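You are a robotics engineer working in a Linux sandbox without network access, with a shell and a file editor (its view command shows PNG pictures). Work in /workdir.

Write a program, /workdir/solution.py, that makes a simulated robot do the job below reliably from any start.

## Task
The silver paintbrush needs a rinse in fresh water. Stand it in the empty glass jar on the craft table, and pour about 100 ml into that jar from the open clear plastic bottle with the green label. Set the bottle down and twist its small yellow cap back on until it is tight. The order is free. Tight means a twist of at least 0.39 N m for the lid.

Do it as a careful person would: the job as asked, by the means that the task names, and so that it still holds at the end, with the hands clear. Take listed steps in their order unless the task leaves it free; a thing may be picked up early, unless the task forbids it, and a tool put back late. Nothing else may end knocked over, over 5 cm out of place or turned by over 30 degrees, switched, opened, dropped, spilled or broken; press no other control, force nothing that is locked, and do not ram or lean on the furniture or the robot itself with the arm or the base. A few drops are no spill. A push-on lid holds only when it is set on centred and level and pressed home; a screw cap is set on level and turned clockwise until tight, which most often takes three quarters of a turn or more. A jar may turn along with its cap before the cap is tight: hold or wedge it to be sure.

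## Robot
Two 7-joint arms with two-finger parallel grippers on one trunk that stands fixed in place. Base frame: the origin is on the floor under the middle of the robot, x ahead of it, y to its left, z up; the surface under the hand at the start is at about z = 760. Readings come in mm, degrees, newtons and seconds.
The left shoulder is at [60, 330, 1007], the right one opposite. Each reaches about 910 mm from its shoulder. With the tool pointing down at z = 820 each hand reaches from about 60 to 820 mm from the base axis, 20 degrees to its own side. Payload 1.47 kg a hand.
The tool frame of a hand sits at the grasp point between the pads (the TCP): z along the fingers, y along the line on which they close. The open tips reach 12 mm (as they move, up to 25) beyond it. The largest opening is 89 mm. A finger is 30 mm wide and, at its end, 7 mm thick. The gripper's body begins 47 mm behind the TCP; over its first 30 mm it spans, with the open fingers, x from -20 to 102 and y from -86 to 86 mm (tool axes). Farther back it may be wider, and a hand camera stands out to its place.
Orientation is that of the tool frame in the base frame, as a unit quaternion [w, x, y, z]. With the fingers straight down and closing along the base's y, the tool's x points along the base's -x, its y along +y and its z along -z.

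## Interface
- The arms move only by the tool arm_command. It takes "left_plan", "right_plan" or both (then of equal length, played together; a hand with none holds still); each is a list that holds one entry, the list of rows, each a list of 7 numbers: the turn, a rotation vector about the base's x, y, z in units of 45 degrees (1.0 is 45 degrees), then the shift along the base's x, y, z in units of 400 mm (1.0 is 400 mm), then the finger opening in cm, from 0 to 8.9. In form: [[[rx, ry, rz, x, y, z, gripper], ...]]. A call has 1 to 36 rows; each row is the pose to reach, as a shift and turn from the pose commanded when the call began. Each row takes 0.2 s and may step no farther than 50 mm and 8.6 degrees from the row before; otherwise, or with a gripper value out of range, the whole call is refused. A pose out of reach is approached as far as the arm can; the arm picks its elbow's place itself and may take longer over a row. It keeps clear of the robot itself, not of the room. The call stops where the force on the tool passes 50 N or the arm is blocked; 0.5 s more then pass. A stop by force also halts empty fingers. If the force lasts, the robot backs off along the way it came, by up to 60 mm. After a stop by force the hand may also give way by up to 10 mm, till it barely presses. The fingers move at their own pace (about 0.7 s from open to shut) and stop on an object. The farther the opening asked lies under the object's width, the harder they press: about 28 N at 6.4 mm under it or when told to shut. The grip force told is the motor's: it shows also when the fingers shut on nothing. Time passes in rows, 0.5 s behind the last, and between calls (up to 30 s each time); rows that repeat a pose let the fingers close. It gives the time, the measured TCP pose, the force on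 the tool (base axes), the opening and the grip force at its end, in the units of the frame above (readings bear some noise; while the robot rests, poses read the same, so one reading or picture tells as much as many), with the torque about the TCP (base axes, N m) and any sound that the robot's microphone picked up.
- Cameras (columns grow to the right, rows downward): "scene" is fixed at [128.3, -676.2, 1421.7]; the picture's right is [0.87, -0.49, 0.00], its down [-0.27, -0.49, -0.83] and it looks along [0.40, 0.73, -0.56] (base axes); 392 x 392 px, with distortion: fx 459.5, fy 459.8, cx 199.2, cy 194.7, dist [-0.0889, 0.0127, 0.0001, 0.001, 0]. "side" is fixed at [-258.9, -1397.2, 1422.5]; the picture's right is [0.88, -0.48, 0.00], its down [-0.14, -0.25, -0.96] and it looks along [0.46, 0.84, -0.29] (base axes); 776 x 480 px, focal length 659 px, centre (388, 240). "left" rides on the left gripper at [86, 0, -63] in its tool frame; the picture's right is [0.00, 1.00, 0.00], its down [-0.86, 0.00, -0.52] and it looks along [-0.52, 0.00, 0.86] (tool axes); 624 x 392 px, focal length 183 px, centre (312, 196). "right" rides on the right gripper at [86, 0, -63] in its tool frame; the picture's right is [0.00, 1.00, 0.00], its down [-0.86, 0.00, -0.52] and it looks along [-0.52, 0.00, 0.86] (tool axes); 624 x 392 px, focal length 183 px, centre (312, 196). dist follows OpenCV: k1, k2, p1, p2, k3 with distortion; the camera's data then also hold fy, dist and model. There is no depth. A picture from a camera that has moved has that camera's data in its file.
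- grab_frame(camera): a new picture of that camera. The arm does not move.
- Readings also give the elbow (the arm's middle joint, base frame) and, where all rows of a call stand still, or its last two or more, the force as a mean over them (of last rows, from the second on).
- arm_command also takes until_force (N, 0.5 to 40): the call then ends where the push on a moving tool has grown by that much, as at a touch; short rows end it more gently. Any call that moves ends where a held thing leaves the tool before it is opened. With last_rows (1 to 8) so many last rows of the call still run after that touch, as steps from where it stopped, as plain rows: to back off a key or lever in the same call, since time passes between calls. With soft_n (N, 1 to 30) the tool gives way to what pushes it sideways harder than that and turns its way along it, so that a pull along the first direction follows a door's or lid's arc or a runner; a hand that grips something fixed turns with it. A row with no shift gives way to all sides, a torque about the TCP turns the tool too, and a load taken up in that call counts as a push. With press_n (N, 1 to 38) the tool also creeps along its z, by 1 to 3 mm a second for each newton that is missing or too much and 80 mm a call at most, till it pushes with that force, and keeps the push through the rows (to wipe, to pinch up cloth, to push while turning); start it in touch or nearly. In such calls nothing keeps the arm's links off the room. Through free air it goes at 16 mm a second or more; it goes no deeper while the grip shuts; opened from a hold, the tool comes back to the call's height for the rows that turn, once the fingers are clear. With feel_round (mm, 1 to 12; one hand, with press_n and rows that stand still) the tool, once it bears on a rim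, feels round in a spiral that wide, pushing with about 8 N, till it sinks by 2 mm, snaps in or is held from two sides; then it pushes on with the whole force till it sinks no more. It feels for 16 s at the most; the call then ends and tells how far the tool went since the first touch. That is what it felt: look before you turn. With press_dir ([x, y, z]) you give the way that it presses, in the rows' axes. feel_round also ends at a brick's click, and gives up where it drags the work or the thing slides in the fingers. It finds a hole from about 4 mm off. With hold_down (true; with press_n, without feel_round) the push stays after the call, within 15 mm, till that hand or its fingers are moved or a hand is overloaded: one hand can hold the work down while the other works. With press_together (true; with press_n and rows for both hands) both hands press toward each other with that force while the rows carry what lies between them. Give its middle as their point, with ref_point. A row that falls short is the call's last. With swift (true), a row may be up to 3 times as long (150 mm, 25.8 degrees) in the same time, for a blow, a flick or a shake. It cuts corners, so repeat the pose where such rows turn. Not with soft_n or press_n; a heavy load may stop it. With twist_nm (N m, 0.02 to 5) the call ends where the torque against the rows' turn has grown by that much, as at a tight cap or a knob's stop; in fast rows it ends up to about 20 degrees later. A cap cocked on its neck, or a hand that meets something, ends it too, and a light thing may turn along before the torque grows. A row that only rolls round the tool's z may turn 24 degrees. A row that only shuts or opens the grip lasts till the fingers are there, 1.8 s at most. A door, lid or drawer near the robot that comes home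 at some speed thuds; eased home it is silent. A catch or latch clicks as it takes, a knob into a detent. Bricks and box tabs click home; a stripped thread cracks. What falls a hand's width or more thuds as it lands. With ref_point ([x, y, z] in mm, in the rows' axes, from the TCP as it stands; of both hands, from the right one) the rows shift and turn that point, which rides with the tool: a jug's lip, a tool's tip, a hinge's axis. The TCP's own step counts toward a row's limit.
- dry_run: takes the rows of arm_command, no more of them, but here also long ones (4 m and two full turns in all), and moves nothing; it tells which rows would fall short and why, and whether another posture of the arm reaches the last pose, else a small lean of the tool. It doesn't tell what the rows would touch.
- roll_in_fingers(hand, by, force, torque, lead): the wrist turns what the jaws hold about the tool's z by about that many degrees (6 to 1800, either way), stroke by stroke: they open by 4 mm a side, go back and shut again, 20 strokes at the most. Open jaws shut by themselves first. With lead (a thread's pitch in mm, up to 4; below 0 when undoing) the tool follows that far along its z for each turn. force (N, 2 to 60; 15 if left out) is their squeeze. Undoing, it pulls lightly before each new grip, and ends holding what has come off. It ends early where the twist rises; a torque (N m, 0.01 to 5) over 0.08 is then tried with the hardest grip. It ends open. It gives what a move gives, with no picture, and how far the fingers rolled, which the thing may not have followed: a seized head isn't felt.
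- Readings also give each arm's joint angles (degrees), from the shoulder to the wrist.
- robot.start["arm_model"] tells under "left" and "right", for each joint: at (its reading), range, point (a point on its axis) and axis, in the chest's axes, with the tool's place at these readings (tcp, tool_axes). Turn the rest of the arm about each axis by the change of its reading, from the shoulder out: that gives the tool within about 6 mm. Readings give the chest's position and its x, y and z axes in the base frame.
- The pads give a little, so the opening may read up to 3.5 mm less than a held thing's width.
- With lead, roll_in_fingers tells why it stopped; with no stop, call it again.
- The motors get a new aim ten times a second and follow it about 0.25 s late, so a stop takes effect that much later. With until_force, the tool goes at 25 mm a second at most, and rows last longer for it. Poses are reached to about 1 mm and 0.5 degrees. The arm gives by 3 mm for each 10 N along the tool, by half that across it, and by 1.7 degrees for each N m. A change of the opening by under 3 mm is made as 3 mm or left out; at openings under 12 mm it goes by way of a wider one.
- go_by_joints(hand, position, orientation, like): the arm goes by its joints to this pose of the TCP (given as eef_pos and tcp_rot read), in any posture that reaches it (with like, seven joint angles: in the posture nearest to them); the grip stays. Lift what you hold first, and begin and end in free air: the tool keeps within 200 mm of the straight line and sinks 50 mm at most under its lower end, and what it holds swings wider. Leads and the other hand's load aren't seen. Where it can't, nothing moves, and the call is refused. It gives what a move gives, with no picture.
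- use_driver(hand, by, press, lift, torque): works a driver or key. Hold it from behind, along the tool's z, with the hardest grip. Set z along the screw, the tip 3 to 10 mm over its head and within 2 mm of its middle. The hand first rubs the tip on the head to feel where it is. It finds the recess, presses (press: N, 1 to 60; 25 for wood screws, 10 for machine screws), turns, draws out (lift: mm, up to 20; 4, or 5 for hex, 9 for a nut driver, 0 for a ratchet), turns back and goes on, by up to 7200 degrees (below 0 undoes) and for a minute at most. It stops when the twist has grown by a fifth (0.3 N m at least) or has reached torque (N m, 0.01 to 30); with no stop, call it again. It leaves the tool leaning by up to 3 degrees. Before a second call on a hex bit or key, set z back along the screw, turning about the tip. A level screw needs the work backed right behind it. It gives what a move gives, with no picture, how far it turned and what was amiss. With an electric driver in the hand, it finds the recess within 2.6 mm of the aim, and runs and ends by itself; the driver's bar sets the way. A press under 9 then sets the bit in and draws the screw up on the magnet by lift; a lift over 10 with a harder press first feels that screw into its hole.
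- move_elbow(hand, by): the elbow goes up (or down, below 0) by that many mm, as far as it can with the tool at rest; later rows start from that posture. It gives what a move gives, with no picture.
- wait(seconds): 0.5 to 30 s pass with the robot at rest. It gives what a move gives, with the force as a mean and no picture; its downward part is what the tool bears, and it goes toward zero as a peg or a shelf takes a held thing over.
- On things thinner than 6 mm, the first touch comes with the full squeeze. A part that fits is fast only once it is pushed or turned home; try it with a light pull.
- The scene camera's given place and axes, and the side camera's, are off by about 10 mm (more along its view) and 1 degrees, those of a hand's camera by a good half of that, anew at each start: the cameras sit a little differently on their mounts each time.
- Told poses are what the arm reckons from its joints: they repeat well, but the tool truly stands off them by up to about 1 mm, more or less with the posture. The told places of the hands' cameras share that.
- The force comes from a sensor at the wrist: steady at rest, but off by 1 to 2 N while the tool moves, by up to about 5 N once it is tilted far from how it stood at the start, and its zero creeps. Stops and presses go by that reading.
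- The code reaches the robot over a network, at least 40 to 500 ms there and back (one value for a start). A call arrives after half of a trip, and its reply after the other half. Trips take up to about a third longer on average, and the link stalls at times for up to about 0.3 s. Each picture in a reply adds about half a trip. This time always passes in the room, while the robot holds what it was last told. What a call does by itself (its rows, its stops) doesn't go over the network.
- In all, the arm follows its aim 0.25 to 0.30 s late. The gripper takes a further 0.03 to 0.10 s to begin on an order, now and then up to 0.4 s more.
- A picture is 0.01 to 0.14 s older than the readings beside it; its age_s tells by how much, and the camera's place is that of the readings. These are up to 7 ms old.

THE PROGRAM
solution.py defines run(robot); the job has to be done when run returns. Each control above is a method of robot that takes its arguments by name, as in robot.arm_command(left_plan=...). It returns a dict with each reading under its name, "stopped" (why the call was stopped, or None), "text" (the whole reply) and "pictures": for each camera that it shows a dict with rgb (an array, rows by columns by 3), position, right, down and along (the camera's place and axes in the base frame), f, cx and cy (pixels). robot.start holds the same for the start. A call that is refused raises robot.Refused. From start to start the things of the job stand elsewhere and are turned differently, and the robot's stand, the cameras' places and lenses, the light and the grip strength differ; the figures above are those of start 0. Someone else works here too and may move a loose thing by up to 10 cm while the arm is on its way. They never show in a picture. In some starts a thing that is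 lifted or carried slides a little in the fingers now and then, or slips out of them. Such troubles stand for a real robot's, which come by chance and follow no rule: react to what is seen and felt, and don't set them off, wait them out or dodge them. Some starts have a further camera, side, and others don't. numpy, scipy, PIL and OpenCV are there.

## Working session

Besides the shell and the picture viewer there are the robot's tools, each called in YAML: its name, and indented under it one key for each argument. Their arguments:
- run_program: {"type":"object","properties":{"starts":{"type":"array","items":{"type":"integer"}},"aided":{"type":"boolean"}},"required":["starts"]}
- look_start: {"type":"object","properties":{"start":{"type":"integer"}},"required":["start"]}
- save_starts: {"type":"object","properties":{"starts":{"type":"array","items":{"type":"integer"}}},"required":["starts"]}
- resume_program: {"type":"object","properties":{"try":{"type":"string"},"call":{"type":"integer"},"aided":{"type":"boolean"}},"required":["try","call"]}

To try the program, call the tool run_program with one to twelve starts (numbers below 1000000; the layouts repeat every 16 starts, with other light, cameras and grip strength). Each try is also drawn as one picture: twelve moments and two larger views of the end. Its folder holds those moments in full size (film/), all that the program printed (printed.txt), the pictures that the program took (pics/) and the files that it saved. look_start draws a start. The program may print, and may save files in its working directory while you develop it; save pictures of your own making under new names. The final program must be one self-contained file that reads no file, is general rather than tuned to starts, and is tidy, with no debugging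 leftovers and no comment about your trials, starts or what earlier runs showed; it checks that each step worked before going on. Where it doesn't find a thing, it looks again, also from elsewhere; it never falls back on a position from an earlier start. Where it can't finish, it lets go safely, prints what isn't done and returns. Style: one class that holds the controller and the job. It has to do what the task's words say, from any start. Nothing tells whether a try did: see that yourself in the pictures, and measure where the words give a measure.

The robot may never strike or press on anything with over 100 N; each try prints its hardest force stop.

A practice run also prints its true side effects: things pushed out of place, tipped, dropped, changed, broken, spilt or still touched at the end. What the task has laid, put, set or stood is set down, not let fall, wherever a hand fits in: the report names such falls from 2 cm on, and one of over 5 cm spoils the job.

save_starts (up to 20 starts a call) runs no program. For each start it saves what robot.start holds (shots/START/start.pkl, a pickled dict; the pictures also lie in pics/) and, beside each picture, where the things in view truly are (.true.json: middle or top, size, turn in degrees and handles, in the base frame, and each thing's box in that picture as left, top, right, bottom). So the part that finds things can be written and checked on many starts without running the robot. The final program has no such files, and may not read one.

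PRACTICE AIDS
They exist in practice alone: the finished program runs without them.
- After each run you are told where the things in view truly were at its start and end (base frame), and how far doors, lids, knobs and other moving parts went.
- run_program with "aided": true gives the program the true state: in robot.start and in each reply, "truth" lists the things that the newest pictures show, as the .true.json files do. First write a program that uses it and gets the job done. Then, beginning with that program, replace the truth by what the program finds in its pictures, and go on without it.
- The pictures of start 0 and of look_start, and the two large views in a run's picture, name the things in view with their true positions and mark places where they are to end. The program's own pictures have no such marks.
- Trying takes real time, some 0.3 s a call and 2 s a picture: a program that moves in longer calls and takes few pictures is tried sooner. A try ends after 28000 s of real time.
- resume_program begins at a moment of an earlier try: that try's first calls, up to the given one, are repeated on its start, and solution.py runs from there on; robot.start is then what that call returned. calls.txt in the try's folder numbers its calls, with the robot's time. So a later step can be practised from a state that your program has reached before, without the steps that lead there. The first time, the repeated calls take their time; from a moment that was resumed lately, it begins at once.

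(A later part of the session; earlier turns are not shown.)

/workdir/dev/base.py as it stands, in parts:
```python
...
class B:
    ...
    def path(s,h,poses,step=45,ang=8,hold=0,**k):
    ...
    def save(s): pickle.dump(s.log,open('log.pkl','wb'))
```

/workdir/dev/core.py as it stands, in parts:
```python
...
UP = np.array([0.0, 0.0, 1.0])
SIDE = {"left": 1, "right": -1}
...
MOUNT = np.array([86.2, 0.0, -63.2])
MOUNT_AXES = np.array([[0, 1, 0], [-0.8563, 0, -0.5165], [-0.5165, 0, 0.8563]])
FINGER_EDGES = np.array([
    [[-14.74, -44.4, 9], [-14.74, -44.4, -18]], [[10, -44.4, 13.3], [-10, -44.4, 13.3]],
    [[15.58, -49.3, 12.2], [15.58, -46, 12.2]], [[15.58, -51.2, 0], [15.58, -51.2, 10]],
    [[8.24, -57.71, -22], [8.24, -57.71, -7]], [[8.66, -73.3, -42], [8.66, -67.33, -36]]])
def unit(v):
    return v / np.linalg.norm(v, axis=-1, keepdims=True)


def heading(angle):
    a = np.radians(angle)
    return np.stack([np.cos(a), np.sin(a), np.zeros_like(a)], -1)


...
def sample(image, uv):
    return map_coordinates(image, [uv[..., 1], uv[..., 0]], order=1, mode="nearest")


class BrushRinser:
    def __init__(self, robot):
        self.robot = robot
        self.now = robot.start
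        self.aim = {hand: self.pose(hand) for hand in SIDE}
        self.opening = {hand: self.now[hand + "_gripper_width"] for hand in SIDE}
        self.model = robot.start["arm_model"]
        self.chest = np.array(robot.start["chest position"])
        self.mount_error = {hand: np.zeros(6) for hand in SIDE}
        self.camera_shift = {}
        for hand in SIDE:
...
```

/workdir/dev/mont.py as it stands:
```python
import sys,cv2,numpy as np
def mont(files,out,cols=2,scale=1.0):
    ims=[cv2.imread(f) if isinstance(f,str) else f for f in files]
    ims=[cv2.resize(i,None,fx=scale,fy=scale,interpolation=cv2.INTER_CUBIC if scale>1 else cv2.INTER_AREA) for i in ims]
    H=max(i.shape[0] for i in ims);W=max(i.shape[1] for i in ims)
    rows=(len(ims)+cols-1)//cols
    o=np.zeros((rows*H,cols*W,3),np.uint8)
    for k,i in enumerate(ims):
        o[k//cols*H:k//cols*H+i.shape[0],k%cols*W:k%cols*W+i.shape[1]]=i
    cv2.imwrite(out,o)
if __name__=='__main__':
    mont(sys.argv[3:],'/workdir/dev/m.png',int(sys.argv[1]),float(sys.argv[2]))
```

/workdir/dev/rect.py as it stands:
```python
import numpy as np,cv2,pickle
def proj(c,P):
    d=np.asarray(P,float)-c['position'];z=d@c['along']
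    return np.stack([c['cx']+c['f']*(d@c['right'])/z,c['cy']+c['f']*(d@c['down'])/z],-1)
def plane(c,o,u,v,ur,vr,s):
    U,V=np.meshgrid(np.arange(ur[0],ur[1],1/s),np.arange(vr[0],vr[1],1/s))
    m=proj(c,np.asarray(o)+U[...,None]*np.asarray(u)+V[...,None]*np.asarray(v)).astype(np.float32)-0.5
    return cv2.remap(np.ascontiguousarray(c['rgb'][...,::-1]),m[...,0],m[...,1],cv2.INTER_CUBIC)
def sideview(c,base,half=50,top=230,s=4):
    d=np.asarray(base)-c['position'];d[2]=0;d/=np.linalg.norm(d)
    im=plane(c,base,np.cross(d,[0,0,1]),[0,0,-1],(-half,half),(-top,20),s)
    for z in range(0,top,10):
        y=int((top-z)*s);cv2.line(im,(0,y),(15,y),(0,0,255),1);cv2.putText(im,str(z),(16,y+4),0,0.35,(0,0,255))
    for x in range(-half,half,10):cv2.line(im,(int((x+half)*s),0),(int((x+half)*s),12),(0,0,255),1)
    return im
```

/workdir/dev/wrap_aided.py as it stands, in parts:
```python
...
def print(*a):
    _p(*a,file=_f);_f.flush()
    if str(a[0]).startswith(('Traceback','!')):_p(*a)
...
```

```bash
cd /workdir/dev; cat > lv.py <<'E'
import pickle,numpy as np,cv2
from rect import *
from mont import mont
ims=[]
for s in (0,1,5,7,12,17):
    L=pickle.load(open(f'../runs/011_start{s}/log.pkl','rb'))
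    e=[l for l in L if l['tag']=='level'][0]
    j=e['truth']['jar'];print(s,j)
    ims.append(sideview(e['pic'],np.r_[j['centre'][:2],760],60,115,4))
mont(ims,'m.png',3,1)
E
python lv.py; for s in 0 1 5 7 12 17; do echo == $s; grep -E "^(W0|W1|STEP)" ../runs/011_start$s/out.txt | cut -c1-260 | awk '/^W/{print substr($0,1,70)} /^STEP/{if (NF>7) print}'; done
```

```text
0 {'name': 'rinsing jar', 'centre': [324.0, -156.0, 810.0], 'size': [86.0, 86.0, 100.0], 'yaw': -31.0, 'tilt': 0, 'foot_top_z': [760.0, 860.0]}
1 {'name': 'rinsing jar', 'centre': [341.0, -227.0, 810.0], 'size': [86.0, 86.0, 100.0], 'yaw': -159.0, 'tilt': 0, 'foot_top_z': [760.0, 860.0]}
5 {'name': 'rinsing jar', 'centre': [357.0, -420.0, 810.0], 'size': [86.0, 86.0, 100.0], 'yaw': -53.0, 'tilt': 0, 'foot_top_z': [760.0, 860.0]}
7 {'name': 'rinsing jar', 'centre': [350.0, -198.0, 810.0], 'size': [86.0, 86.0, 100.0], 'yaw': 133.0, 'tilt': 0, 'foot_top_z': [760.0, 860.0]}
12 {'name': 'rinsing jar', 'centre': [430.0, -322.0, 810.0], 'size': [86.0, 86.0, 100.0], 'yaw': 2.0, 'tilt': 0, 'foot_top_z': [760.0, 860.0]}
17 {'name': 'rinsing jar', 'centre': [341.0, -227.0, 810.0], 'size': [86.0, 86.0, 100.0], 'yaw': -159.0, 'tilt': 0, 'foot_top_z': [760.0, 860.0]}
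== 0
W0 (np.float64(-3.0525), np.float64(0.19825803892906838), [-3.17, -3.2
STEP 58 [-2.91, -2.82, -2.82, -2.83, -2.83, -2.84, -2.83, -2.84, -2.85, -2.86, -2.86, -2.85, -2.85, -2.85, -2.83]
STEP 60 [-2.72, -2.7, -2.7, -2.69, -2.7, -2.68, -2.69, -2.69, -2.69, -2.71, -2.69, -2.69, -2.7, -2.7, -2.71]
STEP 62 [-2.97, -2.95, -2.95, -2.94, -2.93, -2.93, -2.93, -2.93, -2.92, -2.93, -2.96, -2.95, -2.95, -2.96, -2.95]
STEP 64 [-2.97, -2.98, -2.99, -2.99, -2.98, -2.98, -2.99, -2.97, -2.97, -2.97, -2.99, -2.99, -2.99, -3.0, -3.01]
STEP 66 [-3.21, -3.22, -3.24, -3.23, -3.23, -3.2, -3.21, -3.22, -3.2, -3.2, -3.2, -3.21, -3.22, -3.21, -3.23]
STEP 68 [-2.94, -2.91, -2.91, -2.89, -2.89, -2.88, -2.9, -2.91, -2.91, -2.91, -2.93, -2.92, -2.89, -2.89, -2.89]
STEP 70 [-3.15, -3.15, -3.16, -3.15, -3.14, -3.13, -3.14, -3.15, -3.15, -3.16, -3.17, -3.19, -3.19, -3.21, -3.22]
STEP 72 [-3.04, -3.03, -3.05, -3.05, -3.06, -3.07, -3.06, -3.08, -3.09, -3.08, -3.05, -3.05, -3.06, -3.06, -3.06]
STEP 74 [-3.02, -3.04, -3.05, -3.06, -3.06, -3.06, -3.05, -3.04, -3.02, -3.02, -3.01, -3.03, -3.03, -3.04, -3.04]
STEP 76 [-3.04, -3.1, -3.09, -3.08, -3.07, -3.08, -3.08, -3.09, -3.08, -3.07, -3.06, -3.07, -3.08, -3.1, -3.09]
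STEP 78 [-3.23, -3.27, -3.29, -3.29, -3.29, -3.29, -3.27, -3.27, -3.26, -3.24, -3.24, -3.24, -3.24, -3.25, -3.24]
STEP 80 [-2.87, -2.89, -2.91, -2.9, -2.89, -2.89, -2.88, -2.88, -2.87, -2.88, -2.88, -2.88, -2.86, -2.86, -2.87]
STEP 82 [-3.14, -3.17, -3.16, -3.16, -3.15, -3.15, -3.15, -3.15, -3.15, -3.18, -3.17, -3.16, -3.15, -3.12, -3.14]
STEP 84 [-3.15, -3.18, -3.16, -3.14, -3.14, -3.14, -3.15, -3.14, -3.15, -3.15, -3.14, -3.13, -3.14, -3.13, -3.11]
STEP 86 [-3.14, -3.19, -3.21, -3.2, -3.19, -3.2, -3.19, -3.18, -3.17, -3.17, -3.17, -3.18, -3.17, -3.17, -3.18]
STEP 88 [-2.89, -2.86, -2.8, -2.74, -2.68, -2.68, -2.67, -2.68, -2.68, -2.67, -2.68, -2.69, -2.69, -2.68, -2.68]
STEP 90 [-2.55, -2.56, -2.5, -2.44, -2.4, -2.36, -2.37, -2.37, -2.37, -2.37, -2.36, -2.36, -2.36, -2.36, -2.34]
STEP 92 [-2.35, -2.24, -2.17, -2.12, -2.08, -2.03, -2.0, -2.02, -2.01, -2.0, -2.01, -2.02, -2.02, -1.99, -1.99]
STEP 94 [-1.8, -1.76, -1.71, -1.65, -1.62, -1.56, -1.56, -1.55, -1.53, -1.53, -1.52, -1.52, -1.51, -1.51, -1.5]
W1 (np.float64(-1.374375), np.float64(0.13990928980950482), [-1.61, -1
== 1
W0 (np.float64(-4.14375), np.float64(0.09033790732577326), [-4.03, -4.
STEP 72 [-4.35, -4.31, -4.29, -4.28, -4.27, -4.27, -4.27, -4.27, -4.25, -4.25, -4.24, -4.25, -4.25, -4.25, -4.24]
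STEP 74 [-3.9, -3.93, -3.94, -3.93, -3.94, -3.94, -3.93, -3.93, -3.93, -3.93, -3.92, -3.92, -3.93, -3.93, -3.92]
STEP 76 [-4.02, -4.03, -4.05, -4.05, -4.07, -4.06, -4.08, -4.04, -4.05, -4.06, -4.05, -4.06, -4.06, -4.07, -4.06]
STEP 78 [-3.99, -4.03, -4.01, -4.02, -4.03, -4.05, -4.06, -4.07, -4.06, -4.08, -4.08, -4.08, -4.09, -4.07, -4.08]
STEP 80 [-4.09, -3.99, -3.95, -3.91, -3.89, -3.88, -3.88, -3.9, -3.9, -3.92, -3.89, -3.89, -3.88, -3.9, -3.87]
STEP 82 [-3.77, -3.72, -3.67, -3.63, -3.59, -3.56, -3.54, -3.53, -3.51, -3.51, -3.51, -3.52, -3.54, -3.52, -3.49]
STEP 84 [-3.49, -3.44, -3.37, -3.31, -3.28, -3.26, -3.25, -3.26, -3.26, -3.26, -3.26, -3.25, -3.26, -3.29, -3.29]
STEP 86 [-3.24, -3.22, -3.14, -3.09, -3.03, -3.01, -2.98, -2.97, -2.95, -2.93, -2.94, -2.9, -2.89, -2.88, -2.89]
W1 (np.float64(-2.786875), np.float64(0.1122340606723289), [-2.8, -2.7
== 5
W0 (np.float64(-3.92875), np.float64(0.09967917284969814), [-4.05, -4.
STEP 64 [-3.94, -3.85, -3.83, -3.8, -3.84, -3.8, -3.8, -3.75, -3.75, -3.81, -3.83, -3.83, -3.86, -3.86, -3.86]
STEP 66 [-3.96, -3.9, -3.91, -3.9, -3.87, -3.89, -3.88, -3.89, -3.91, -3.91, -3.85, -3.85, -3.86, -3.86, -3.85]
STEP 68 [-3.7, -3.65, -3.67, -3.64, -3.65, -3.65, -3.62, -3.6, -3.57, -3.6, -3.6, -3.6, -3.58, -3.58, -3.57]
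STEP 70 [-4.0, -3.91, -3.89, -3.92, -3.88, -3.88, -3.92, -3.95, -3.91, -3.93, -3.94, -3.92, -3.9, -3.9, -3.9]
STEP 72 [-3.84, -3.83, -3.81, -3.79, -3.82, -3.84, -3.82, -3.85, -3.81, -3.83, -3.86, -3.84, -3.87, -3.83, -3.84]
STEP 74 [-3.98, -4.05, -4.05, -4.0, -3.98, -3.96, -3.99, -3.99, -4.04, -4.06, -4.04, -4.0, -3.99, -4.02, -4.0]
STEP 76 [-3.79, -3.86, -3.86, -3.82, -3.81, -3.84, -3.84, -3.85, -3.81, -3.78, -3.78, -3.79, -3.8, -3.77, -3.8]
STEP 78 [-3.81, -3.9, -3.9, -3.92, -3.94, -3.95, -3.96, -4.01, -3.95, -3.99, -3.97, -3.97, -3.95, -3.96, -3.95]
STEP 80 [-3.79, -3.66, -3.61, -3.54, -3.56, -3.56, -3.56, -3.57, -3.56, -3.58, -3.57, -3.53, -3.55, -3.59, -3.55]
STEP 82 [-3.72, -3.64, -3.6, -3.54, -3.5, -3.42, -3.4, -3.39, -3.4, -3.4, -3.42, -3.42, -3.38, -3.41, -3.42]
W1 (np.float64(-3.1731249999999998), np.float64(0.13316900681089427), 
== 7
W0 (np.float64(-4.469374999999999), np.float64(0.12720400691409073), [
STEP 62 [-3.99, -3.93, -3.91, -3.93, -3.94, -3.94, -3.95, -3.95, -3.94, -3.94, -3.95, -3.98, -3.98, -3.98, -4.0]
STEP 64 [-3.89, -3.88, -3.85, -3.85, -3.86, -3.88, -3.8, -3.8, -3.84, -3.85, -3.86, -3.86, -3.88, -3.91, -3.93]
STEP 66 [-3.95, -3.87, -3.85, -3.86, -3.85, -3.89, -3.86, -3.82, -3.84, -3.84, -3.83, -3.84, -3.85, -3.84, -3.86]
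STEP 68 [-3.96, -3.95, -3.94, -3.91, -3.91, -3.89, -3.86, -3.83, -3.86, -3.87, -3.85, -3.82, -3.8, -3.78, -3.83]
STEP 70 [-3.85, -3.86, -3.82, -3.81, -3.82, -3.82, -3.86, -3.86, -3.86, -3.89, -3.88, -3.87, -3.89, -3.89, -3.93]
STEP 72 [-3.7, -3.7, -3.72, -3.75, -3.77, -3.74, -3.76, -3.72, -3.71, -3.73, -3.73, -3.73, -3.72, -3.72, -3.71]
STEP 74 [-3.51, -3.53, -3.51, -3.51, -3.48, -3.51, -3.49, -3.51, -3.47, -3.46, -3.46, -3.47, -3.48, -3.49, -3.46]
STEP 76 [-3.41, -3.47, -3.45, -3.44, -3.46, -3.48, -3.42, -3.45, -3.43, -3.41, -3.44, -3.42, -3.34, -3.39, -3.39]
STEP 78 [-3.39, -3.43, -3.43, -3.41, -3.43, -3.43, -3.44, -3.45, -3.47, -3.43, -3.43, -3.44, -3.37, -3.36, -3.38]
STEP 80 [-3.3, -3.34, -3.31, -3.32, -3.35, -3.37, -3.38, -3.34, -3.35, -3.36, -3.33, -3.35, -3.36, -3.34, -3.37]
STEP 82 [-3.27, -3.36, -3.37, -3.31, -3.33, -3.32, -3.33, -3.35, -3.34, -3.36, -3.32, -3.28, -3.26, -3.27, -3.27]
STEP 84 [-3.13, -3.12, -3.07, -3.06, -3.03, -3.02, -3.04, -3.0, -3.0, -2.99, -3.02, -2.95, -2.93, -2.92, -2.94]
STEP 86 [-2.79, -2.73, -2.66, -2.59, -2.56, -2.48, -2.47, -2.49, -2.45, -2.43, -2.44, -2.44, -2.46, -2.47, -2.46]
STEP 88 [-2.09, -1.99, -1.9, -1.84, -1.76, -1.71, -1.7, -1.71, -1.66, -1.66, -1.7, -1.68, -1.7, -1.7, -1.73]
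W1 (np.float64(-3.22875), np.float64(0.13312940133569293), [-3.1, -3.3
== 12
W0 (np.float64(-3.15625), np.float64(0.15369917859247006), [-3.27, -3.
STEP 66 [-3.35, -3.29, -3.3, -3.27, -3.27, -3.26, -3.28, -3.27, -3.28, -3.27, -3.25, -3.23, -3.23, -3.24, -3.25]
STEP 68 [-3.27, -3.2, -3.19, -3.19, -3.21, -3.2, -3.19, -3.16, -3.14, -3.14, -3.15, -3.13, -3.12, -3.08, -3.1]
STEP 70 [-3.27, -3.23, -3.25, -3.26, -3.24, -3.22, -3.21, -3.24, -3.25, -3.24, -3.23, -3.27, -3.26, -3.27, -3.24]
STEP 72 [-3.19, -3.16, -3.17, -3.15, -3.16, -3.18, -3.22, -3.24, -3.25, -3.25, -3.23, -3.21, -3.21, -3.19, -3.2]
STEP 74 [-3.2, -3.18, -3.17, -3.19, -3.21, -3.18, -3.2, -3.2, -3.19, -3.19, -3.18, -3.18, -3.2, -3.21, -3.19]
STEP 76 [-3.33, -3.37, -3.39, -3.36, -3.36, -3.36, -3.32, -3.33, -3.34, -3.33, -3.38, -3.41, -3.43, -3.42, -3.44]
STEP 78 [-3.36, -3.37, -3.35, -3.39, -3.37, -3.4, -3.42, -3.4, -3.41, -3.43, -3.43, -3.43, -3.45, -3.42, -3.45]
STEP 80 [-3.54, -3.56, -3.57, -3.55, -3.54, -3.55, -3.59, -3.58, -3.58, -3.6, -3.63, -3.61, -3.6, -3.61, -3.64]
STEP 82 [-3.3, -3.36, -3.38, -3.37, -3.37, -3.37, -3.35, -3.34, -3.34, -3.36, -3.38, -3.41, -3.4, -3.42, -3.44]
STEP 84 [-3.48, -3.52, -3.51, -3.52, -3.49, -3.5, -3.54, -3.56, -3.57, -3.58, -3.57, -3.59, -3.57, -3.58, -3.61]
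STEP 86 [-3.53, -3.61, -3.61, -3.62, -3.6, -3.58, -3.58, -3.57, -3.58, -3.6, -3.61, -3.62, -3.66, -3.67, -3.68]
STEP 88 [-3.49, -3.56, -3.56, -3.58, -3.59, -3.59, -3.61, -3.64, -3.64, -3.66, -3.64, -3.61, -3.61, -3.64, -3.64]
STEP 90 [-3.77, -3.75, -3.72, -3.66, -3.64, -3.62, -3.6, -3.61, -3.62, -3.66, -3.66, -3.69, -3.68, -3.72, -3.68]
STEP 92 [-3.52, -3.51, -3.41, -3.34, -3.28, -3.21, -3.17, -3.12, -3.08, -3.11, -3.1, -3.09, -3.08, -3.08, -3.07]
STEP 94 [-3.08, -3.0, -2.9, -2.84, -2.78, -2.77, -2.76, -2.73, -2.69, -2.68, -2.66, -2.64, -2.62, -2.59, -2.57]
STEP 96 [-2.36, -2.24, -2.18, -2.09, -2.07, -2.02, -1.97, -1.96, -1.93, -1.92, -1.9, -1.92, -1.91, -1.93, -1.92]
W1 (np.float64(-1.873125), np.float64(0.15135714180374837), [-1.63, -1
== 17
W0 (np.float64(-4.0725), np.float64(0.055509008277936256), [-4.13, -4.
STEP 58 [-4.03, -3.99, -3.96, -3.93, -3.91, -3.88, -3.89, -3.9, -3.89, -3.91, -3.91, -3.87, -3.86, -3.89, -3.91]
STEP 60 [-3.95, -3.91, -3.9, -3.92, -3.92, -3.95, -4.0, -4.0, -4.01, -4.05, -4.03, -4.04, -4.06, -4.08, -4.07]
STEP 62 [-4.11, -4.13, -4.12, -4.11, -4.11, -4.12, -4.13, -4.14, -4.13, -4.16, -4.15, -4.17, -4.17, -4.18, -4.14]
STEP 64 [-4.19, -4.14, -4.14, -4.11, -4.15, -4.17, -4.17, -4.17, -4.16, -4.13, -4.16, -4.14, -4.16, -4.14, -4.1]
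STEP 66 [-4.03, -4.02, -4.02, -4.02, -4.02, -3.98, -3.97, -3.98, -4.0, -3.98, -3.99, -3.98, -3.98, -3.97, -3.99]
STEP 68 [-3.99, -3.99, -3.99, -3.95, -3.9, -3.89, -3.92, -3.9, -3.86, -3.83, -3.83, -3.83, -3.85, -3.86, -3.84]
STEP 70 [-3.89, -3.82, -3.83, -3.84, -3.82, -3.81, -3.82, -3.82, -3.83, -3.83, -3.81, -3.82, -3.82, -3.84, -3.86]
STEP 72 [-3.91, -3.93, -3.95, -3.94, -3.94, -3.95, -3.98, -3.98, -3.98, -3.98, -3.97, -3.98, -3.98, -3.98, -3.97]
STEP 74 [-4.01, -4.06, -4.05, -4.07, -4.06, -4.03, -4.06, -4.05, -4.04, -4.03, -4.02, -4.01, -4.03, -4.03, -4.05]
STEP 76 [-4.13, -4.15, -4.15, -4.16, -4.15, -4.16, -4.15, -4.16, -4.16, -4.15, -4.15, -4.17, -4.17, -4.17, -4.17]
STEP 78 [-4.04, -4.09, -4.08, -4.06, -4.08, -4.11, -4.11, -4.13, -4.16, -4.15, -4.13, -4.13, -4.11, -4.11, -4.07]
STEP 80 [-4.02, -4.1, -4.11, -4.11, -4.11, -4.12, -4.12, -4.1, -4.09, -4.07, -4.08, -4.13, -4.13, -4.12, -4.11]
STEP 82 [-4.08, -4.08, -4.08, -4.07, -4.07, -4.09, -4.08, -4.06, -4.05, -4.09, -4.07, -4.09, -4.08, -4.08, -4.07]
STEP 84 [-4.07, -4.01, -3.99, -3.94, -3.91, -3.9, -3.88, -3.87, -3.88, -3.85, -3.87, -3.88, -3.87, -3.86, -3.87]
STEP 86 [-3.75, -3.65, -3.55, -3.48, -3.41, -3.4, -3.39, -3.38, -3.38, -3.38, -3.39, -3.39, -3.4, -3.39, -3.4]
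STEP 88 [-3.34, -3.19, -3.09, -3.01, -2.92, -2.87, -2.81, -2.76, -2.77, -2.76, -2.75, -2.71, -2.71, -2.69, -2.64]
W1 (np.float64(-2.519375), np.float64(0.04478682144336653), [-2.51, -2
```

View /workdir/dev/m.png

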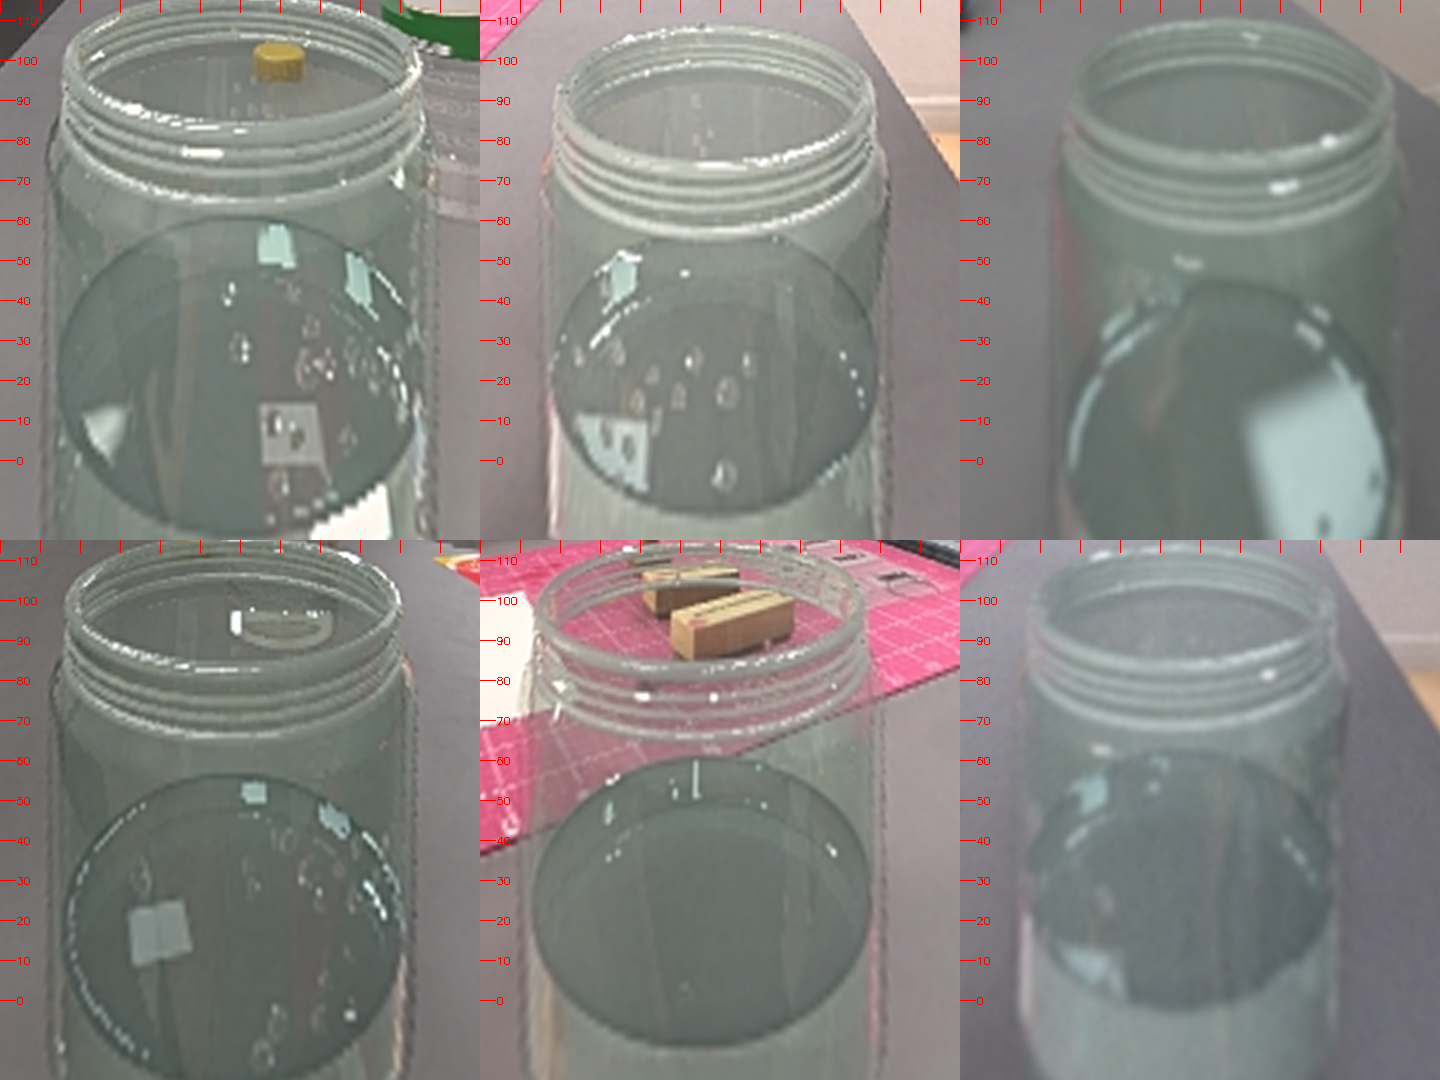

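```bash
cd /workdir/dev; cat fing.py; cat tplan.py; python - <<'E'
import pickle
s=pickle.load(open('../shots/3/start.pkl','rb'))
print(s.keys());p=s['pictures']['left'];print({k:v for k,v in p.items() if k!='rgb'})
import json;print(json.load(open('../shots/3/pics/000_left.true.json')))
for i in range(36):
    s=pickle.load(open(f'../shots/{i}/start.pkl','rb'));print(i,s['left_eef_pos'],s['right_eef_pos'],s['left_tcp_rot'],s['pictures']['left']['f'],s['pictures']['left']['rgb'].shape,list(s['pictures']))
E
```

```text
import numpy as np,cv2,pickle,sys
from scipy.spatial.transform import Rotation as Rot
from scipy.optimize import least_squares
from scipy.ndimage import map_coordinates, gaussian_filter
np.set_printoptions(precision=2,suppress=True,linewidth=200)
a=np.array([-0.5165,0,0.8563]);a/=np.linalg.norm(a);r=np.array([0,1.,0]);M0=np.array([r,np.cross(a,r),a]);C0=np.array([86.2,0,-63.2]);F=183.4
def back(u,v,ax,val):
    d=M0.T@[(u-312)/F,(v-196)/F,1];return C0+d*(val-C0[ax])/d[ax]
def proj(x,P):
    M=Rot.from_rotvec(np.radians(x[3:])).as_matrix()@M0
    d=(P-C0-x[:3])@M.T;return d[...,:2]/d[...,2:]*F+[311.5,195.5]
if __name__=='__main__':
    for uv,ax,val in [((221,234.5),0,15),((232,234.5),0,15),((235,238),1,-44.4),((243.5,266),1,-44.4),((243,272),1,-44.4),((222,318),1,-44.4),((220,236),0,15),((207,256),0,15),((203,260),0,15),((176,305),0,15),((165,309),0,15),((143,326),0,15),((135,334),0,15),((75,371),0,15)]:
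        print(uv,back(*uv,ax,val))
import sys,pickle,json,glob,time,numpy as np
from core import *
np.set_printoptions(precision=0,suppress=True,linewidth=200)
class Fake:
    def __init__(s,i): s.start=pickle.load(open(f'/workdir/shots/{i}/start.pkl','rb'))
def truth(i):
    T={}
    for f in glob.glob(f'/workdir/shots/{i}/pics/*.true.json'):
        for o in json.load(open(f))['things']:T[o['name']]=o
    return at_from(T)
def at_from(T):
    at={k:np.r_[T[n]['centre'][:2],760.] for k,n in (('jar','rinsing jar'),('bottle','water bottle'),('cap','lid')) if n in T}
    if 'round paintbrush' in T:
        b=T['round paintbrush'];t=np.radians(b['tilt']);d=heading(b['yaw'])*np.cos(t)+UP*np.sin(t)
        at['brush']=(np.array(b['centre'])-106.5*d,d)
    return at
def setq(j,h,q): j.now=dict(j.now);j.now[h+'_joint angles']=np.degrees(q)
def mk(i):
    j=BrushRinser(Fake(i));j.at=truth(i)
    for h in SIDE:
        p=j.park_pose(h);pl=j.plan(h,[{'way':[p,p]}],89,[]);setq(j,h,pl[0]['begin'])
    return j
def sh(f,*keys):
    t=time.time();pl=f()
    if not pl:return 'NONE'
    p=min(pl,key=lambda p:p['cost']);return f"{p['hand'][0]} n={len(pl)} c={p['cost']:.1f} {[p[k] for k in keys]} w={p['worst']*[1,1,10]} {time.time()-t:.1f}s"
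if __name__=='__main__':
    for i in range(16):
        j=mk(i)
        print(i,'POUR',sh(j.pour_plans,'angle'),'| CAP',sh(lambda:j.cap_plans(j.at['bottle']+238*UP),'angle','lean'),'| FLIP',sh(lambda:j.flip_plans(range(0,360,15),False),'angle'))
        print('    BRUSH',[sh(lambda:j.brush_plans(h),'angle') for h in SIDE])
dict_keys(['stopped', 'text', 't', 'left_eef_pos', 'left_tcp_rot', 'left_wrist_force', 'left_moment', 'left_gripper_width', 'left_gripper_force', 'left_joint angles', 'left_elbow', 'right_eef_pos', 'right_tcp_rot', 'right_wrist_force', 'right_moment', 'right_gripper_width', 'right_gripper_force', 'right_joint angles', 'right_elbow', 'chest position', 'chest axes', 'head pan, tilt', 'pictures', 'arm_model'])
{'position': array([ 305. ,   22.2, 1220.5]), 'right': array([ 2.0e-04,  1.0e+00, -1.2e-03]), 'down': array([8.556e-01, 4.000e-04, 5.176e-01]), 'along': array([ 0.5176, -0.0011, -0.8556]), 'f': 183.4, 'cx': 312.0, 'cy': 196.0, 'age_s': 0.025}
{'time_s': 0.0, 'things': [{'name': 'round paintbrush', 'centre': [626.0, -52.0, 777.0], 'size': [213.0, 11.0, 11.0], 'yaw': 90.0, 'tilt': 10, 'foot_top_z': [756.0, 798.0], 'box': [253, 207, 323, 214]}, {'name': 'rinse jar', 'top': [400.0, -385.0, 765.0], 'size': [60.0, 60.0], 'yaw': 172.0}, {'name': 'water bottle', 'centre': [221.0, -104.0, 866.0], 'size': [64.0, 64.0, 213.0], 'yaw': -107.0, 'tilt': 0, 'foot_top_z': [760.0, 973.0], 'box': [178, 0, 264, 56]}, {'name': 'rinsing jar', 'centre': [400.0, -385.0, 810.0], 'size': [86.0, 86.0, 100.0], 'yaw': 172.0, 'tilt': 0, 'foot_top_z': [760.0, 860.0], 'box': [84, 112, 164, 160]}, {'name': 'lid', 'centre': [350.0, 70.0, 766.0], 'size': [32.0, 32.0, 13.0], 'yaw': -90.0, 'tilt': 0, 'foot_top_z': [760.0, 773.0], 'box': [327, 102, 341, 117]}, {'name': 'sepia paint pan',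 'centre': [571.0, 133.0, 774.0], 'size': [55.0, 33.0, 11.0], 'yaw': -60.0, 'tilt': 0, 'foot_top_z': [768.0, 779.0], 'box': [340, 187, 362, 204]}, {'name': 'black paint pan', 'centre': [598.0, 85.0, 774.0], 'size': [55.0, 33.0, 11.0], 'yaw': -60.0, 'tilt': 0, 'foot_top_z': [768.0, 779.0], 'box': [323, 195, 344, 211]}, {'name': 'rust paint pan', 'centre': [544.0, 180.0, 774.0], 'size': [55.0, 33.0, 11.0], 'yaw': -60.0, 'tilt': 0, 'foot_top_z': [768.0, 779.0], 'box': [358, 178, 380, 196]}, {'name': 'happy birthday stamp', 'centre': [525.0, -520.0, 774.0], 'size': [66.0, 24.0, 24.0], 'yaw': -86.0, 'tilt': 0, 'foot_top_z': [762.0, 786.0], 'box': [96, 173, 130, 185]}]}
0 [382.4, 84.4, 1188.8] [351.8, -169.7, 1205.3] [0.0, 0.0, 1.0, 0.0] 183.4 (392, 624, 3) ['scene', 'right', 'left', 'side']
1 [369.3, 130.9, 1118.9] [334.7, -203.6, 1156.4] [0.0, 0.0, 1.0, 0.0] 183.4 (392, 624, 3) ['scene', 'right', 'left', 'side']
2 [333.9, 320.1, 1162.3] [316.7, -43.5, 1141.2] [-0.001, 0.0, 1.0, -0.002] 183.4 (392, 624, 3) ['scene', 'right', 'left', 'side']
3 [391.0, 21.9, 1157.5] [332.7, -322.2, 1126.7] [0.0, 0.0, 1.0, 0.0] 183.4 (392, 624, 3) ['scene', 'right', 'left', 'side']
4 [457.8, 66.2, 1170.0] [389.1, -249.9, 1107.8] [0.0, 0.0, 1.0, 0.0] 183.4 (392, 624, 3) ['scene', 'right', 'left', 'side']
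5 [384.8, 74.1, 1158.0] [332.4, -206.8, 1122.1] [0.0, 0.0, 1.0, 0.0] 183.4 (392, 624, 3) ['scene', 'right', 'left', 'side']
6 [388.3, 49.3, 1083.8] [298.3, -253.9, 1188.9] [0.0, 0.0, 1.0, 0.0] 183.4 (392, 624, 3) ['scene', 'right', 'left', 'side']
7 [382.6, 82.8, 1106.2] [351.9, -172.2, 1123.6] [0.0, 0.0, 1.0, 0.0] 183.4 (392, 624, 3) ['scene', 'right', 'left', 'side']
8 [334.0, 205.3, 1187.2] [370.5, -126.6, 1197.8] [0.002, 0.0, 1.0, 0.001] 183.4 (392, 624, 3) ['scene', 'right', 'left', 'side']
9 [374.7, 113.4, 1139.6] [368.0, -134.4, 1123.2] [0.0, 0.0, 1.0, 0.0] 183.4 (392, 624, 3) ['scene', 'right', 'left', 'side']
10 [380.2, 93.1, 1186.7] [316.9, -229.8, 1213.1] [0.001, 0.0, 1.0, 0.0] 183.4 (392, 624, 3) ['scene', 'right', 'left', 'side']
11 [350.3, 176.3, 1113.2] [357.7, -158.8, 1207.3] [0.001, 0.0, 1.0, 0.0] 183.4 (392, 624, 3) ['scene', 'right', 'left', 'side']
12 [385.1, 70.4, 1108.5] [344.9, -183.5, 1197.2] [0.0, 0.0, 1.0, 0.0] 183.4 (392, 624, 3) ['scene', 'right', 'left', 'side']
13 [457.9, 66.2, 1159.6] [327.3, -214.9, 1136.9] [0.0, 0.0, 1.0, 0.0] 183.4 (392, 624, 3) ['scene', 'right', 'left', 'side']
14 [383.0, 84.6, 1194.1] [351.0, -302.4, 1141.8] [0.0, 0.0, 1.0, 0.0] 183.4 (392, 624, 3) ['scene', 'right', 'left', 'side']
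15 [359.5, 155.7, 1197.2] [365.1, -142.2, 1110.9] [0.0, 0.0, 1.0, -0.001] 183.4 (392, 624, 3) ['scene', 'right', 'left', 'side']
16 [377.5, 104.5, 1170.4] [334.7, -202.7, 1182.1] [0.0, 0.0, 1.0, 0.0] 183.4 (392, 624, 3) ['scene', 'right', 'left', 'side']
17 [370.7, 126.4, 1164.4] [325.6, -217.6, 1147.3] [0.0, 0.0, 1.0, 0.0] 183.4 (392, 624, 3) ['scene', 'right', 'left', 'side']
18 [286.9, 267.2, 1175.8] [390.9, -14.9, 1150.1] [0.0, 0.001, 1.0, 0.001] 183.4 (392, 624, 3) ['scene', 'right', 'left', 'side']
19 [391.3, -13.0, 1131.2] [291.5, -262.0, 1199.9] [0.0, 0.0, 1.0, 0.0] 183.4 (392, 624, 3) ['scene', 'right', 'left', 'side']
20 [378.6, 99.2, 1114.8] [312.4, -236.4, 1186.9] [0.0, 0.0, 1.0, 0.0] 183.4 (392, 624, 3) ['scene', 'right', 'left', 'side']
21 [381.4, 89.6, 1189.4] [323.0, -221.7, 1183.9] [0.0, 0.0, 1.0, 0.0] 183.4 (392, 624, 3) ['scene', 'right', 'left', 'side']
22 [388.5, 43.0, 1083.8] [308.7, -241.5, 1179.6] [0.0, 0.001, 1.0, 0.001] 183.4 (392, 624, 3) ['scene', 'right', 'left', 'side']
23 [380.6, 91.7, 1144.9] [346.3, -183.4, 1157.8] [0.0, 0.0, 1.0, 0.0] 183.4 (392, 624, 3) ['scene', 'right', 'left', 'side']
24 [351.4, 172.2, 1189.9] [383.0, -80.9, 1127.5] [-0.001, 0.0, 1.0, 0.0] 183.4 (392, 624, 3) ['scene', 'right', 'left', 'side']
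25 [374.0, 115.5, 1187.3] [360.6, -152.8, 1199.7] [0.0, 0.0, 1.0, 0.0] 183.4 (392, 624, 3) ['scene', 'right', 'left', 'side']
26 [384.6, 72.0, 1197.6] [328.5, -213.7, 1140.9] [-0.001, 0.0, 1.0, 0.0] 183.4 (392, 624, 3) ['scene', 'right', 'left', 'side']
27 [373.4, 118.4, 1184.9] [365.6, -139.8, 1120.8] [0.0, 0.0, 1.0, 0.0] 183.4 (392, 624, 3) ['scene', 'right', 'left', 'side']
28 [384.8, 73.9, 1170.6] [367.9, -279.9, 1113.7] [0.0, 0.0, 1.0, 0.0] 183.4 (392, 624, 3) ['scene', 'right', 'left', 'side']
29 [385.4, 69.6, 1152.2] [309.8, -239.6, 1202.8] [0.0, 0.0, 1.0, 0.0] 183.4 (392, 624, 3) ['scene', 'right', 'left', 'side']
30 [317.6, 41.7, 1168.3] [330.9, -209.1, 1169.6] [0.0, 0.001, 1.0, 0.0] 183.4 (392, 624, 3) ['scene', 'right', 'left', 'side']
31 [356.0, 164.1, 1116.9] [381.2, -90.4, 1156.7] [0.0, -0.001, 1.0, 0.001] 183.4 (392, 624, 3) ['scene', 'right', 'left', 'side']
32 [373.2, 118.3, 1193.6] [333.7, -205.0, 1185.9] [0.0, 0.0, 1.0, 0.0] 183.4 (392, 624, 3) ['scene', 'right', 'left', 'side']
33 [382.6, 81.5, 1190.8] [312.9, -235.3, 1177.8] [0.0, 0.0, 1.0, 0.0] 183.4 (392, 624, 3) ['scene', 'right', 'left', 'side']
34 [402.6, 354.9, 1112.7] [382.6, -83.1, 1165.2] [0.0, 0.0, 1.0, 0.0] 183.4 (392, 624, 3) ['scene', 'right', 'left', 'side']
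35 [391.3, 17.1, 1154.6] [335.7, -412.8, 1184.3] [-0.001, 0.0, 1.0, 0.0] 183.4 (392, 624, 3) ['scene', 'right', 'left', 'side']
```

```bash
cd /workdir/dev; cat > cam.py <<'E'

    # ---------------------------------------------------------------- cameras

    def calibrate(self, hand, picture):
        """Find how a hand's camera sits on its mount, from the outline of the open fingers."""
        grey = picture["rgb"].mean(2)
        starts, ends = FINGER_EDGES[:, :1], FINGER_EDGES[:, 1:]
        points = (starts + np.linspace(0, 1, 8)[:, None] * (ends - starts)).reshape(-1, 3)
        ways = np.repeat((ends - starts)[:, 0], 8, 0)
        points, ways = np.r_[points, points * [1, -1, 1]], np.r_[ways, ways * [-1, 1, -1]]

        def pixels(shift, spin, spots=points):
            view = {"place": MOUNT, "axes": Rotation.from_rotvec(spin, degrees=True).as_matrix() @ MOUNT_AXES,
                    "f": picture["f"], "centre": np.array([picture["cx"], picture["cy"]]) - 0.5}
            return project(view, spots - shift)

        error = np.zeros(6)
        normals = unit(pixels(0, error[3:], points + 0.01 * ways) - pixels(0, error[3:])) @ [[0, -1], [1, 0]]
        steps = np.arange(-21, 22, 1.5)
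        shifts = np.array(list(product(steps[3:-3], steps[3:-3], steps))) @ MOUNT_AXES
        spots, shades = pixels(shifts[:, None], error[3:]), np.log(gaussian_filter(grey, 1) + 10)
        contrast = sample(shades, spots + 3 * normals) - sample(shades, spots - 3 * normals)
        error[:3] = shifts[np.clip(contrast, -0.6, 0.6).mean(1).argmax()]

        for reach in (5, 2.5, 2.5):
            spots = pixels(error[:3], error[3:])
            offsets, rises = strongest_rise(gaussian_filter(grey, 0.7), spots, normals, reach)
            edges = spots + offsets[:, None] * normals
            seen = (rises > 8) & (spots[:, 1] < len(grey) - 4)

            def misses(guess):
                miss = np.sum((pixels(guess[:3], guess[3:]) - edges) * normals, 1) * seen / 0.5
                return np.r_[np.sign(miss) * np.sqrt(np.log1p(miss ** 2)), guess / [5, 5, 7, 0.4, 0.4, 0.4]]

            error = least_squares(misses, error).x
        self.mount_error[hand] = error

    def view(self, hand, picture):
        """A picture's brightness and colours, with the true place and axes of its camera."""
        told = np.array([picture["right"], picture["down"], picture["along"]])
        error = self.mount_error[hand]
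        logs = np.log(picture["rgb"].astype(np.float32) + 8)
        light = logs.mean(2)
        colour = logs - light[..., None]
        greyish = (np.abs(colour).max(2) < 0.15) & (light > 4.2) & (light < 5.45)
        if greyish.mean() > 0.01:
            colour -= np.median(colour[greyish], 0)
        return {"place": picture["position"] + self.camera_shift[hand] + told.T @ MOUNT_AXES @ error[:3],
                "axes": Rotation.from_rotvec(error[3:], degrees=True).as_matrix() @ told,
                "f": picture["f"], "centre": np.array([picture["cx"], picture["cy"]]) - 0.5,
                "light": light, "colour": colour}
E
python - <<'E'
import re
s=open('core.py').read()
s=s.replace('''

class BrushRinser:''','''

def project(view, points):
    local = (points - view["place"]) @ view["axes"].T
    return view["centre"] + view["f"] * local[..., :2] / np.maximum(local[..., 2:], 1e-3)


def strongest_rise(image, spots, normals, reach):
    """Where, within reach along each normal, the image rises most steeply, and by how much."""
    steps = np.arange(-reach - 1, reach + 1.01, 0.25)
    profiles = sample(image, spots[:, None] + steps[:, None] * normals[:, None])
    rises, steps = profiles[:, 8:] - profiles[:, :-8], steps[4:-4]
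    weights = np.maximum(rises - 0.6 * rises.max(1, keepdims=True), 0)
    weights *= np.abs(steps - steps[rises.argmax(1), None]) < 1.7
    return weights @ steps / (weights.sum(1) + 1e-9), rises.max(1)


class BrushRinser:''')
open('core.py','w').write(s)
E
cat > off.py <<'E'
import pickle,glob,json,os,numpy as np,cv2,time
from mont import mont
src=''.join(open(f'/workdir/dev/{n}.py').read() for n in ('core','cam','see') if os.path.exists(f'/workdir/dev/{n}.py'))
exec(compile(src,'src','exec'))
np.set_printoptions(precision=2,suppress=True,linewidth=200)
NAMES={'rinsing jar':'jar','water bottle':'bottle','lid':'cap','round paintbrush':'brush'}
_st=pickle.load(open('/workdir/shots/0/start.pkl','rb'))
class Fake:
    def __init__(s,start): s.start=start
def cached(j,key,pics):
    f='/workdir/dev/cal/'+key+'.npy';os.makedirs('/workdir/dev/cal',exist_ok=True)
    if os.path.exists(f): j.mount_error=dict(zip(SIDE,np.load(f)))
    else:
        for h in SIDE:j.calibrate(h,pics[h])
        np.save(f,[j.mount_error[h] for h in SIDE])
def from_run(run):
    L=pickle.load(open(f'/workdir/runs/{run}/log.pkl','rb'))
    st=dict(L[0]['now'],arm_model=_st['arm_model'],pictures={l['cam']:l['pic'] for l in L[:2]})
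    j=BrushRinser(Fake(st));cached(j,run,st['pictures']);return j,L
def from_shot(i):
    st=pickle.load(open(f'/workdir/shots/{i}/start.pkl','rb'));j=BrushRinser(Fake(st));cached(j,f'shot{i}',st['pictures'])
    T={}
    for f in glob.glob(f'/workdir/shots/{i}/pics/*.true.json'):
        for o in json.load(open(f))['things']:
            if o['name'] in NAMES:T[NAMES[o['name']]]=o
    return j,[dict(cam=h,tag='start',now=st,pic=st['pictures'][h],truth=T) for h in SIDE]
def V(j,l):
    j.now=l['now'];v=j.view(l['cam'],l['pic']);v['rgb']=l['pic']['rgb'];return v
def tp(l,k): return np.r_[l['truth'][k]['centre'][:2],760.]
def plane(v,o,u,w,ur,wr,s,im=None):
    U,W=np.meshgrid(np.arange(ur[0],ur[1],1/s),np.arange(wr[0],wr[1],1/s))
    m=project(v,np.asarray(o)+U[...,None]*np.asarray(u)+W[...,None]*np.asarray(w)).astype(np.float32)
    return cv2.remap(np.ascontiguousarray(v['rgb'][...,::-1]) if im is None else im,m[...,0],m[...,1],cv2.INTER_CUBIC)
def ring(c,r,z,n=72): return c+r*heading(np.arange(n)*360/n)+z*UP
def crop(v,pts,size=300,draw=(),pad=1.25,im=None):
    u=project(v,pts).reshape(-1,2);c=(u.min(0)+u.max(0))/2;h=max(np.ptp(u,axis=0).max()/2*pad,10);s=size/2/h
    M=np.array([[s,0,size/2-s*c[0]],[0,s,size/2-s*c[1]]])
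    o=cv2.warpAffine(np.ascontiguousarray(v['rgb'][...,::-1]) if im is None else im,M,(size,size),flags=cv2.INTER_CUBIC)
    for d in draw:
        for p in project(v,d).reshape(-1,2)@M[:,:2].T+M[:,2]:
            if np.abs(p).max()<5000:cv2.circle(o,(int(p[0]*16),int(p[1]*16)),12,(0,0,255),-1,16,4)
    return o
RUNS=sorted(os.path.basename(os.path.dirname(f)) for f in glob.glob('/workdir/runs/*/log.pkl'))
E
cat > lv.py <<'E'
from off import *
m,X=pickle.load(open('fing.pkl','rb'))
t=time.time()
print(np.abs([from_shot(i)[0].mount_error[h]-X[i,h] for i in range(36) for h in SIDE]).max(0),time.time()-t)
ims=[]
for s,W in zip((0,1,5,7,12,17),(1.68,1.36,.76,1.24,1.28,1.55)):
    j,L=from_run(f'011_start{s}');l=[l for l in L if l['tag']=='level'][0];v=V(j,l);c=tp(l,'jar')
    g=gaussian_filter(v['light'],0.8)
    best=[]
    for r in np.arange(37,43,0.5):
      for z in np.arange(8,60,0.5):
        best.append((np.mean(np.clip(sample(g,project(v,ring(c,r+1.5,z)))-sample(g,project(v,ring(c,r-0.3,z))),-.1,.1)),r,z))
    b=max(best);print(s,b,W*102,j.mount_error[l['cam']])
    ims.append(crop(v,np.r_[ring(c,43,0),ring(c,43,100)],480,[ring(c,b[1],b[2],24),ring(c,40,100,24),ring(c,37,100,24),ring(c,42,0,24)],1.1))
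mont(ims,'m.png',3,1)
E
python lv.py
```

```text
[0.12 0.46 0.25 0.17 0.22 0.06] 12.888395309448242
0 (np.float32(0.06278619), np.float64(39.5), np.float64(35.0)) 171.35999999999999 [-7.04 -1.41 15.65 -0.11 -0.11  0.1 ]
1 (np.float32(0.051512554), np.float64(39.0), np.float64(35.5)) 138.72 [ 3.47  1.22 -1.49 -0.28  0.12 -0.27]
5 (np.float32(0.020120045), np.float64(39.5), np.float64(19.0)) 77.52 [ 1.62 -5.93  2.12 -0.53  0.52 -0.2 ]
7 (np.float32(0.05711949), np.float64(39.0), np.float64(26.0)) 126.48 [-4.49  0.9   7.93  0.16 -0.02  0.65]
12 (np.float32(0.087627634), np.float64(39.0), np.float64(32.5)) 130.56 [-4.61  4.92  5.82  0.01  0.19 -0.52]
17 (np.float32(0.045465972), np.float64(39.0), np.float64(33.0)) 158.1 [-1.49  4.59 -7.33 -0.01 -0.21  0.04]
```

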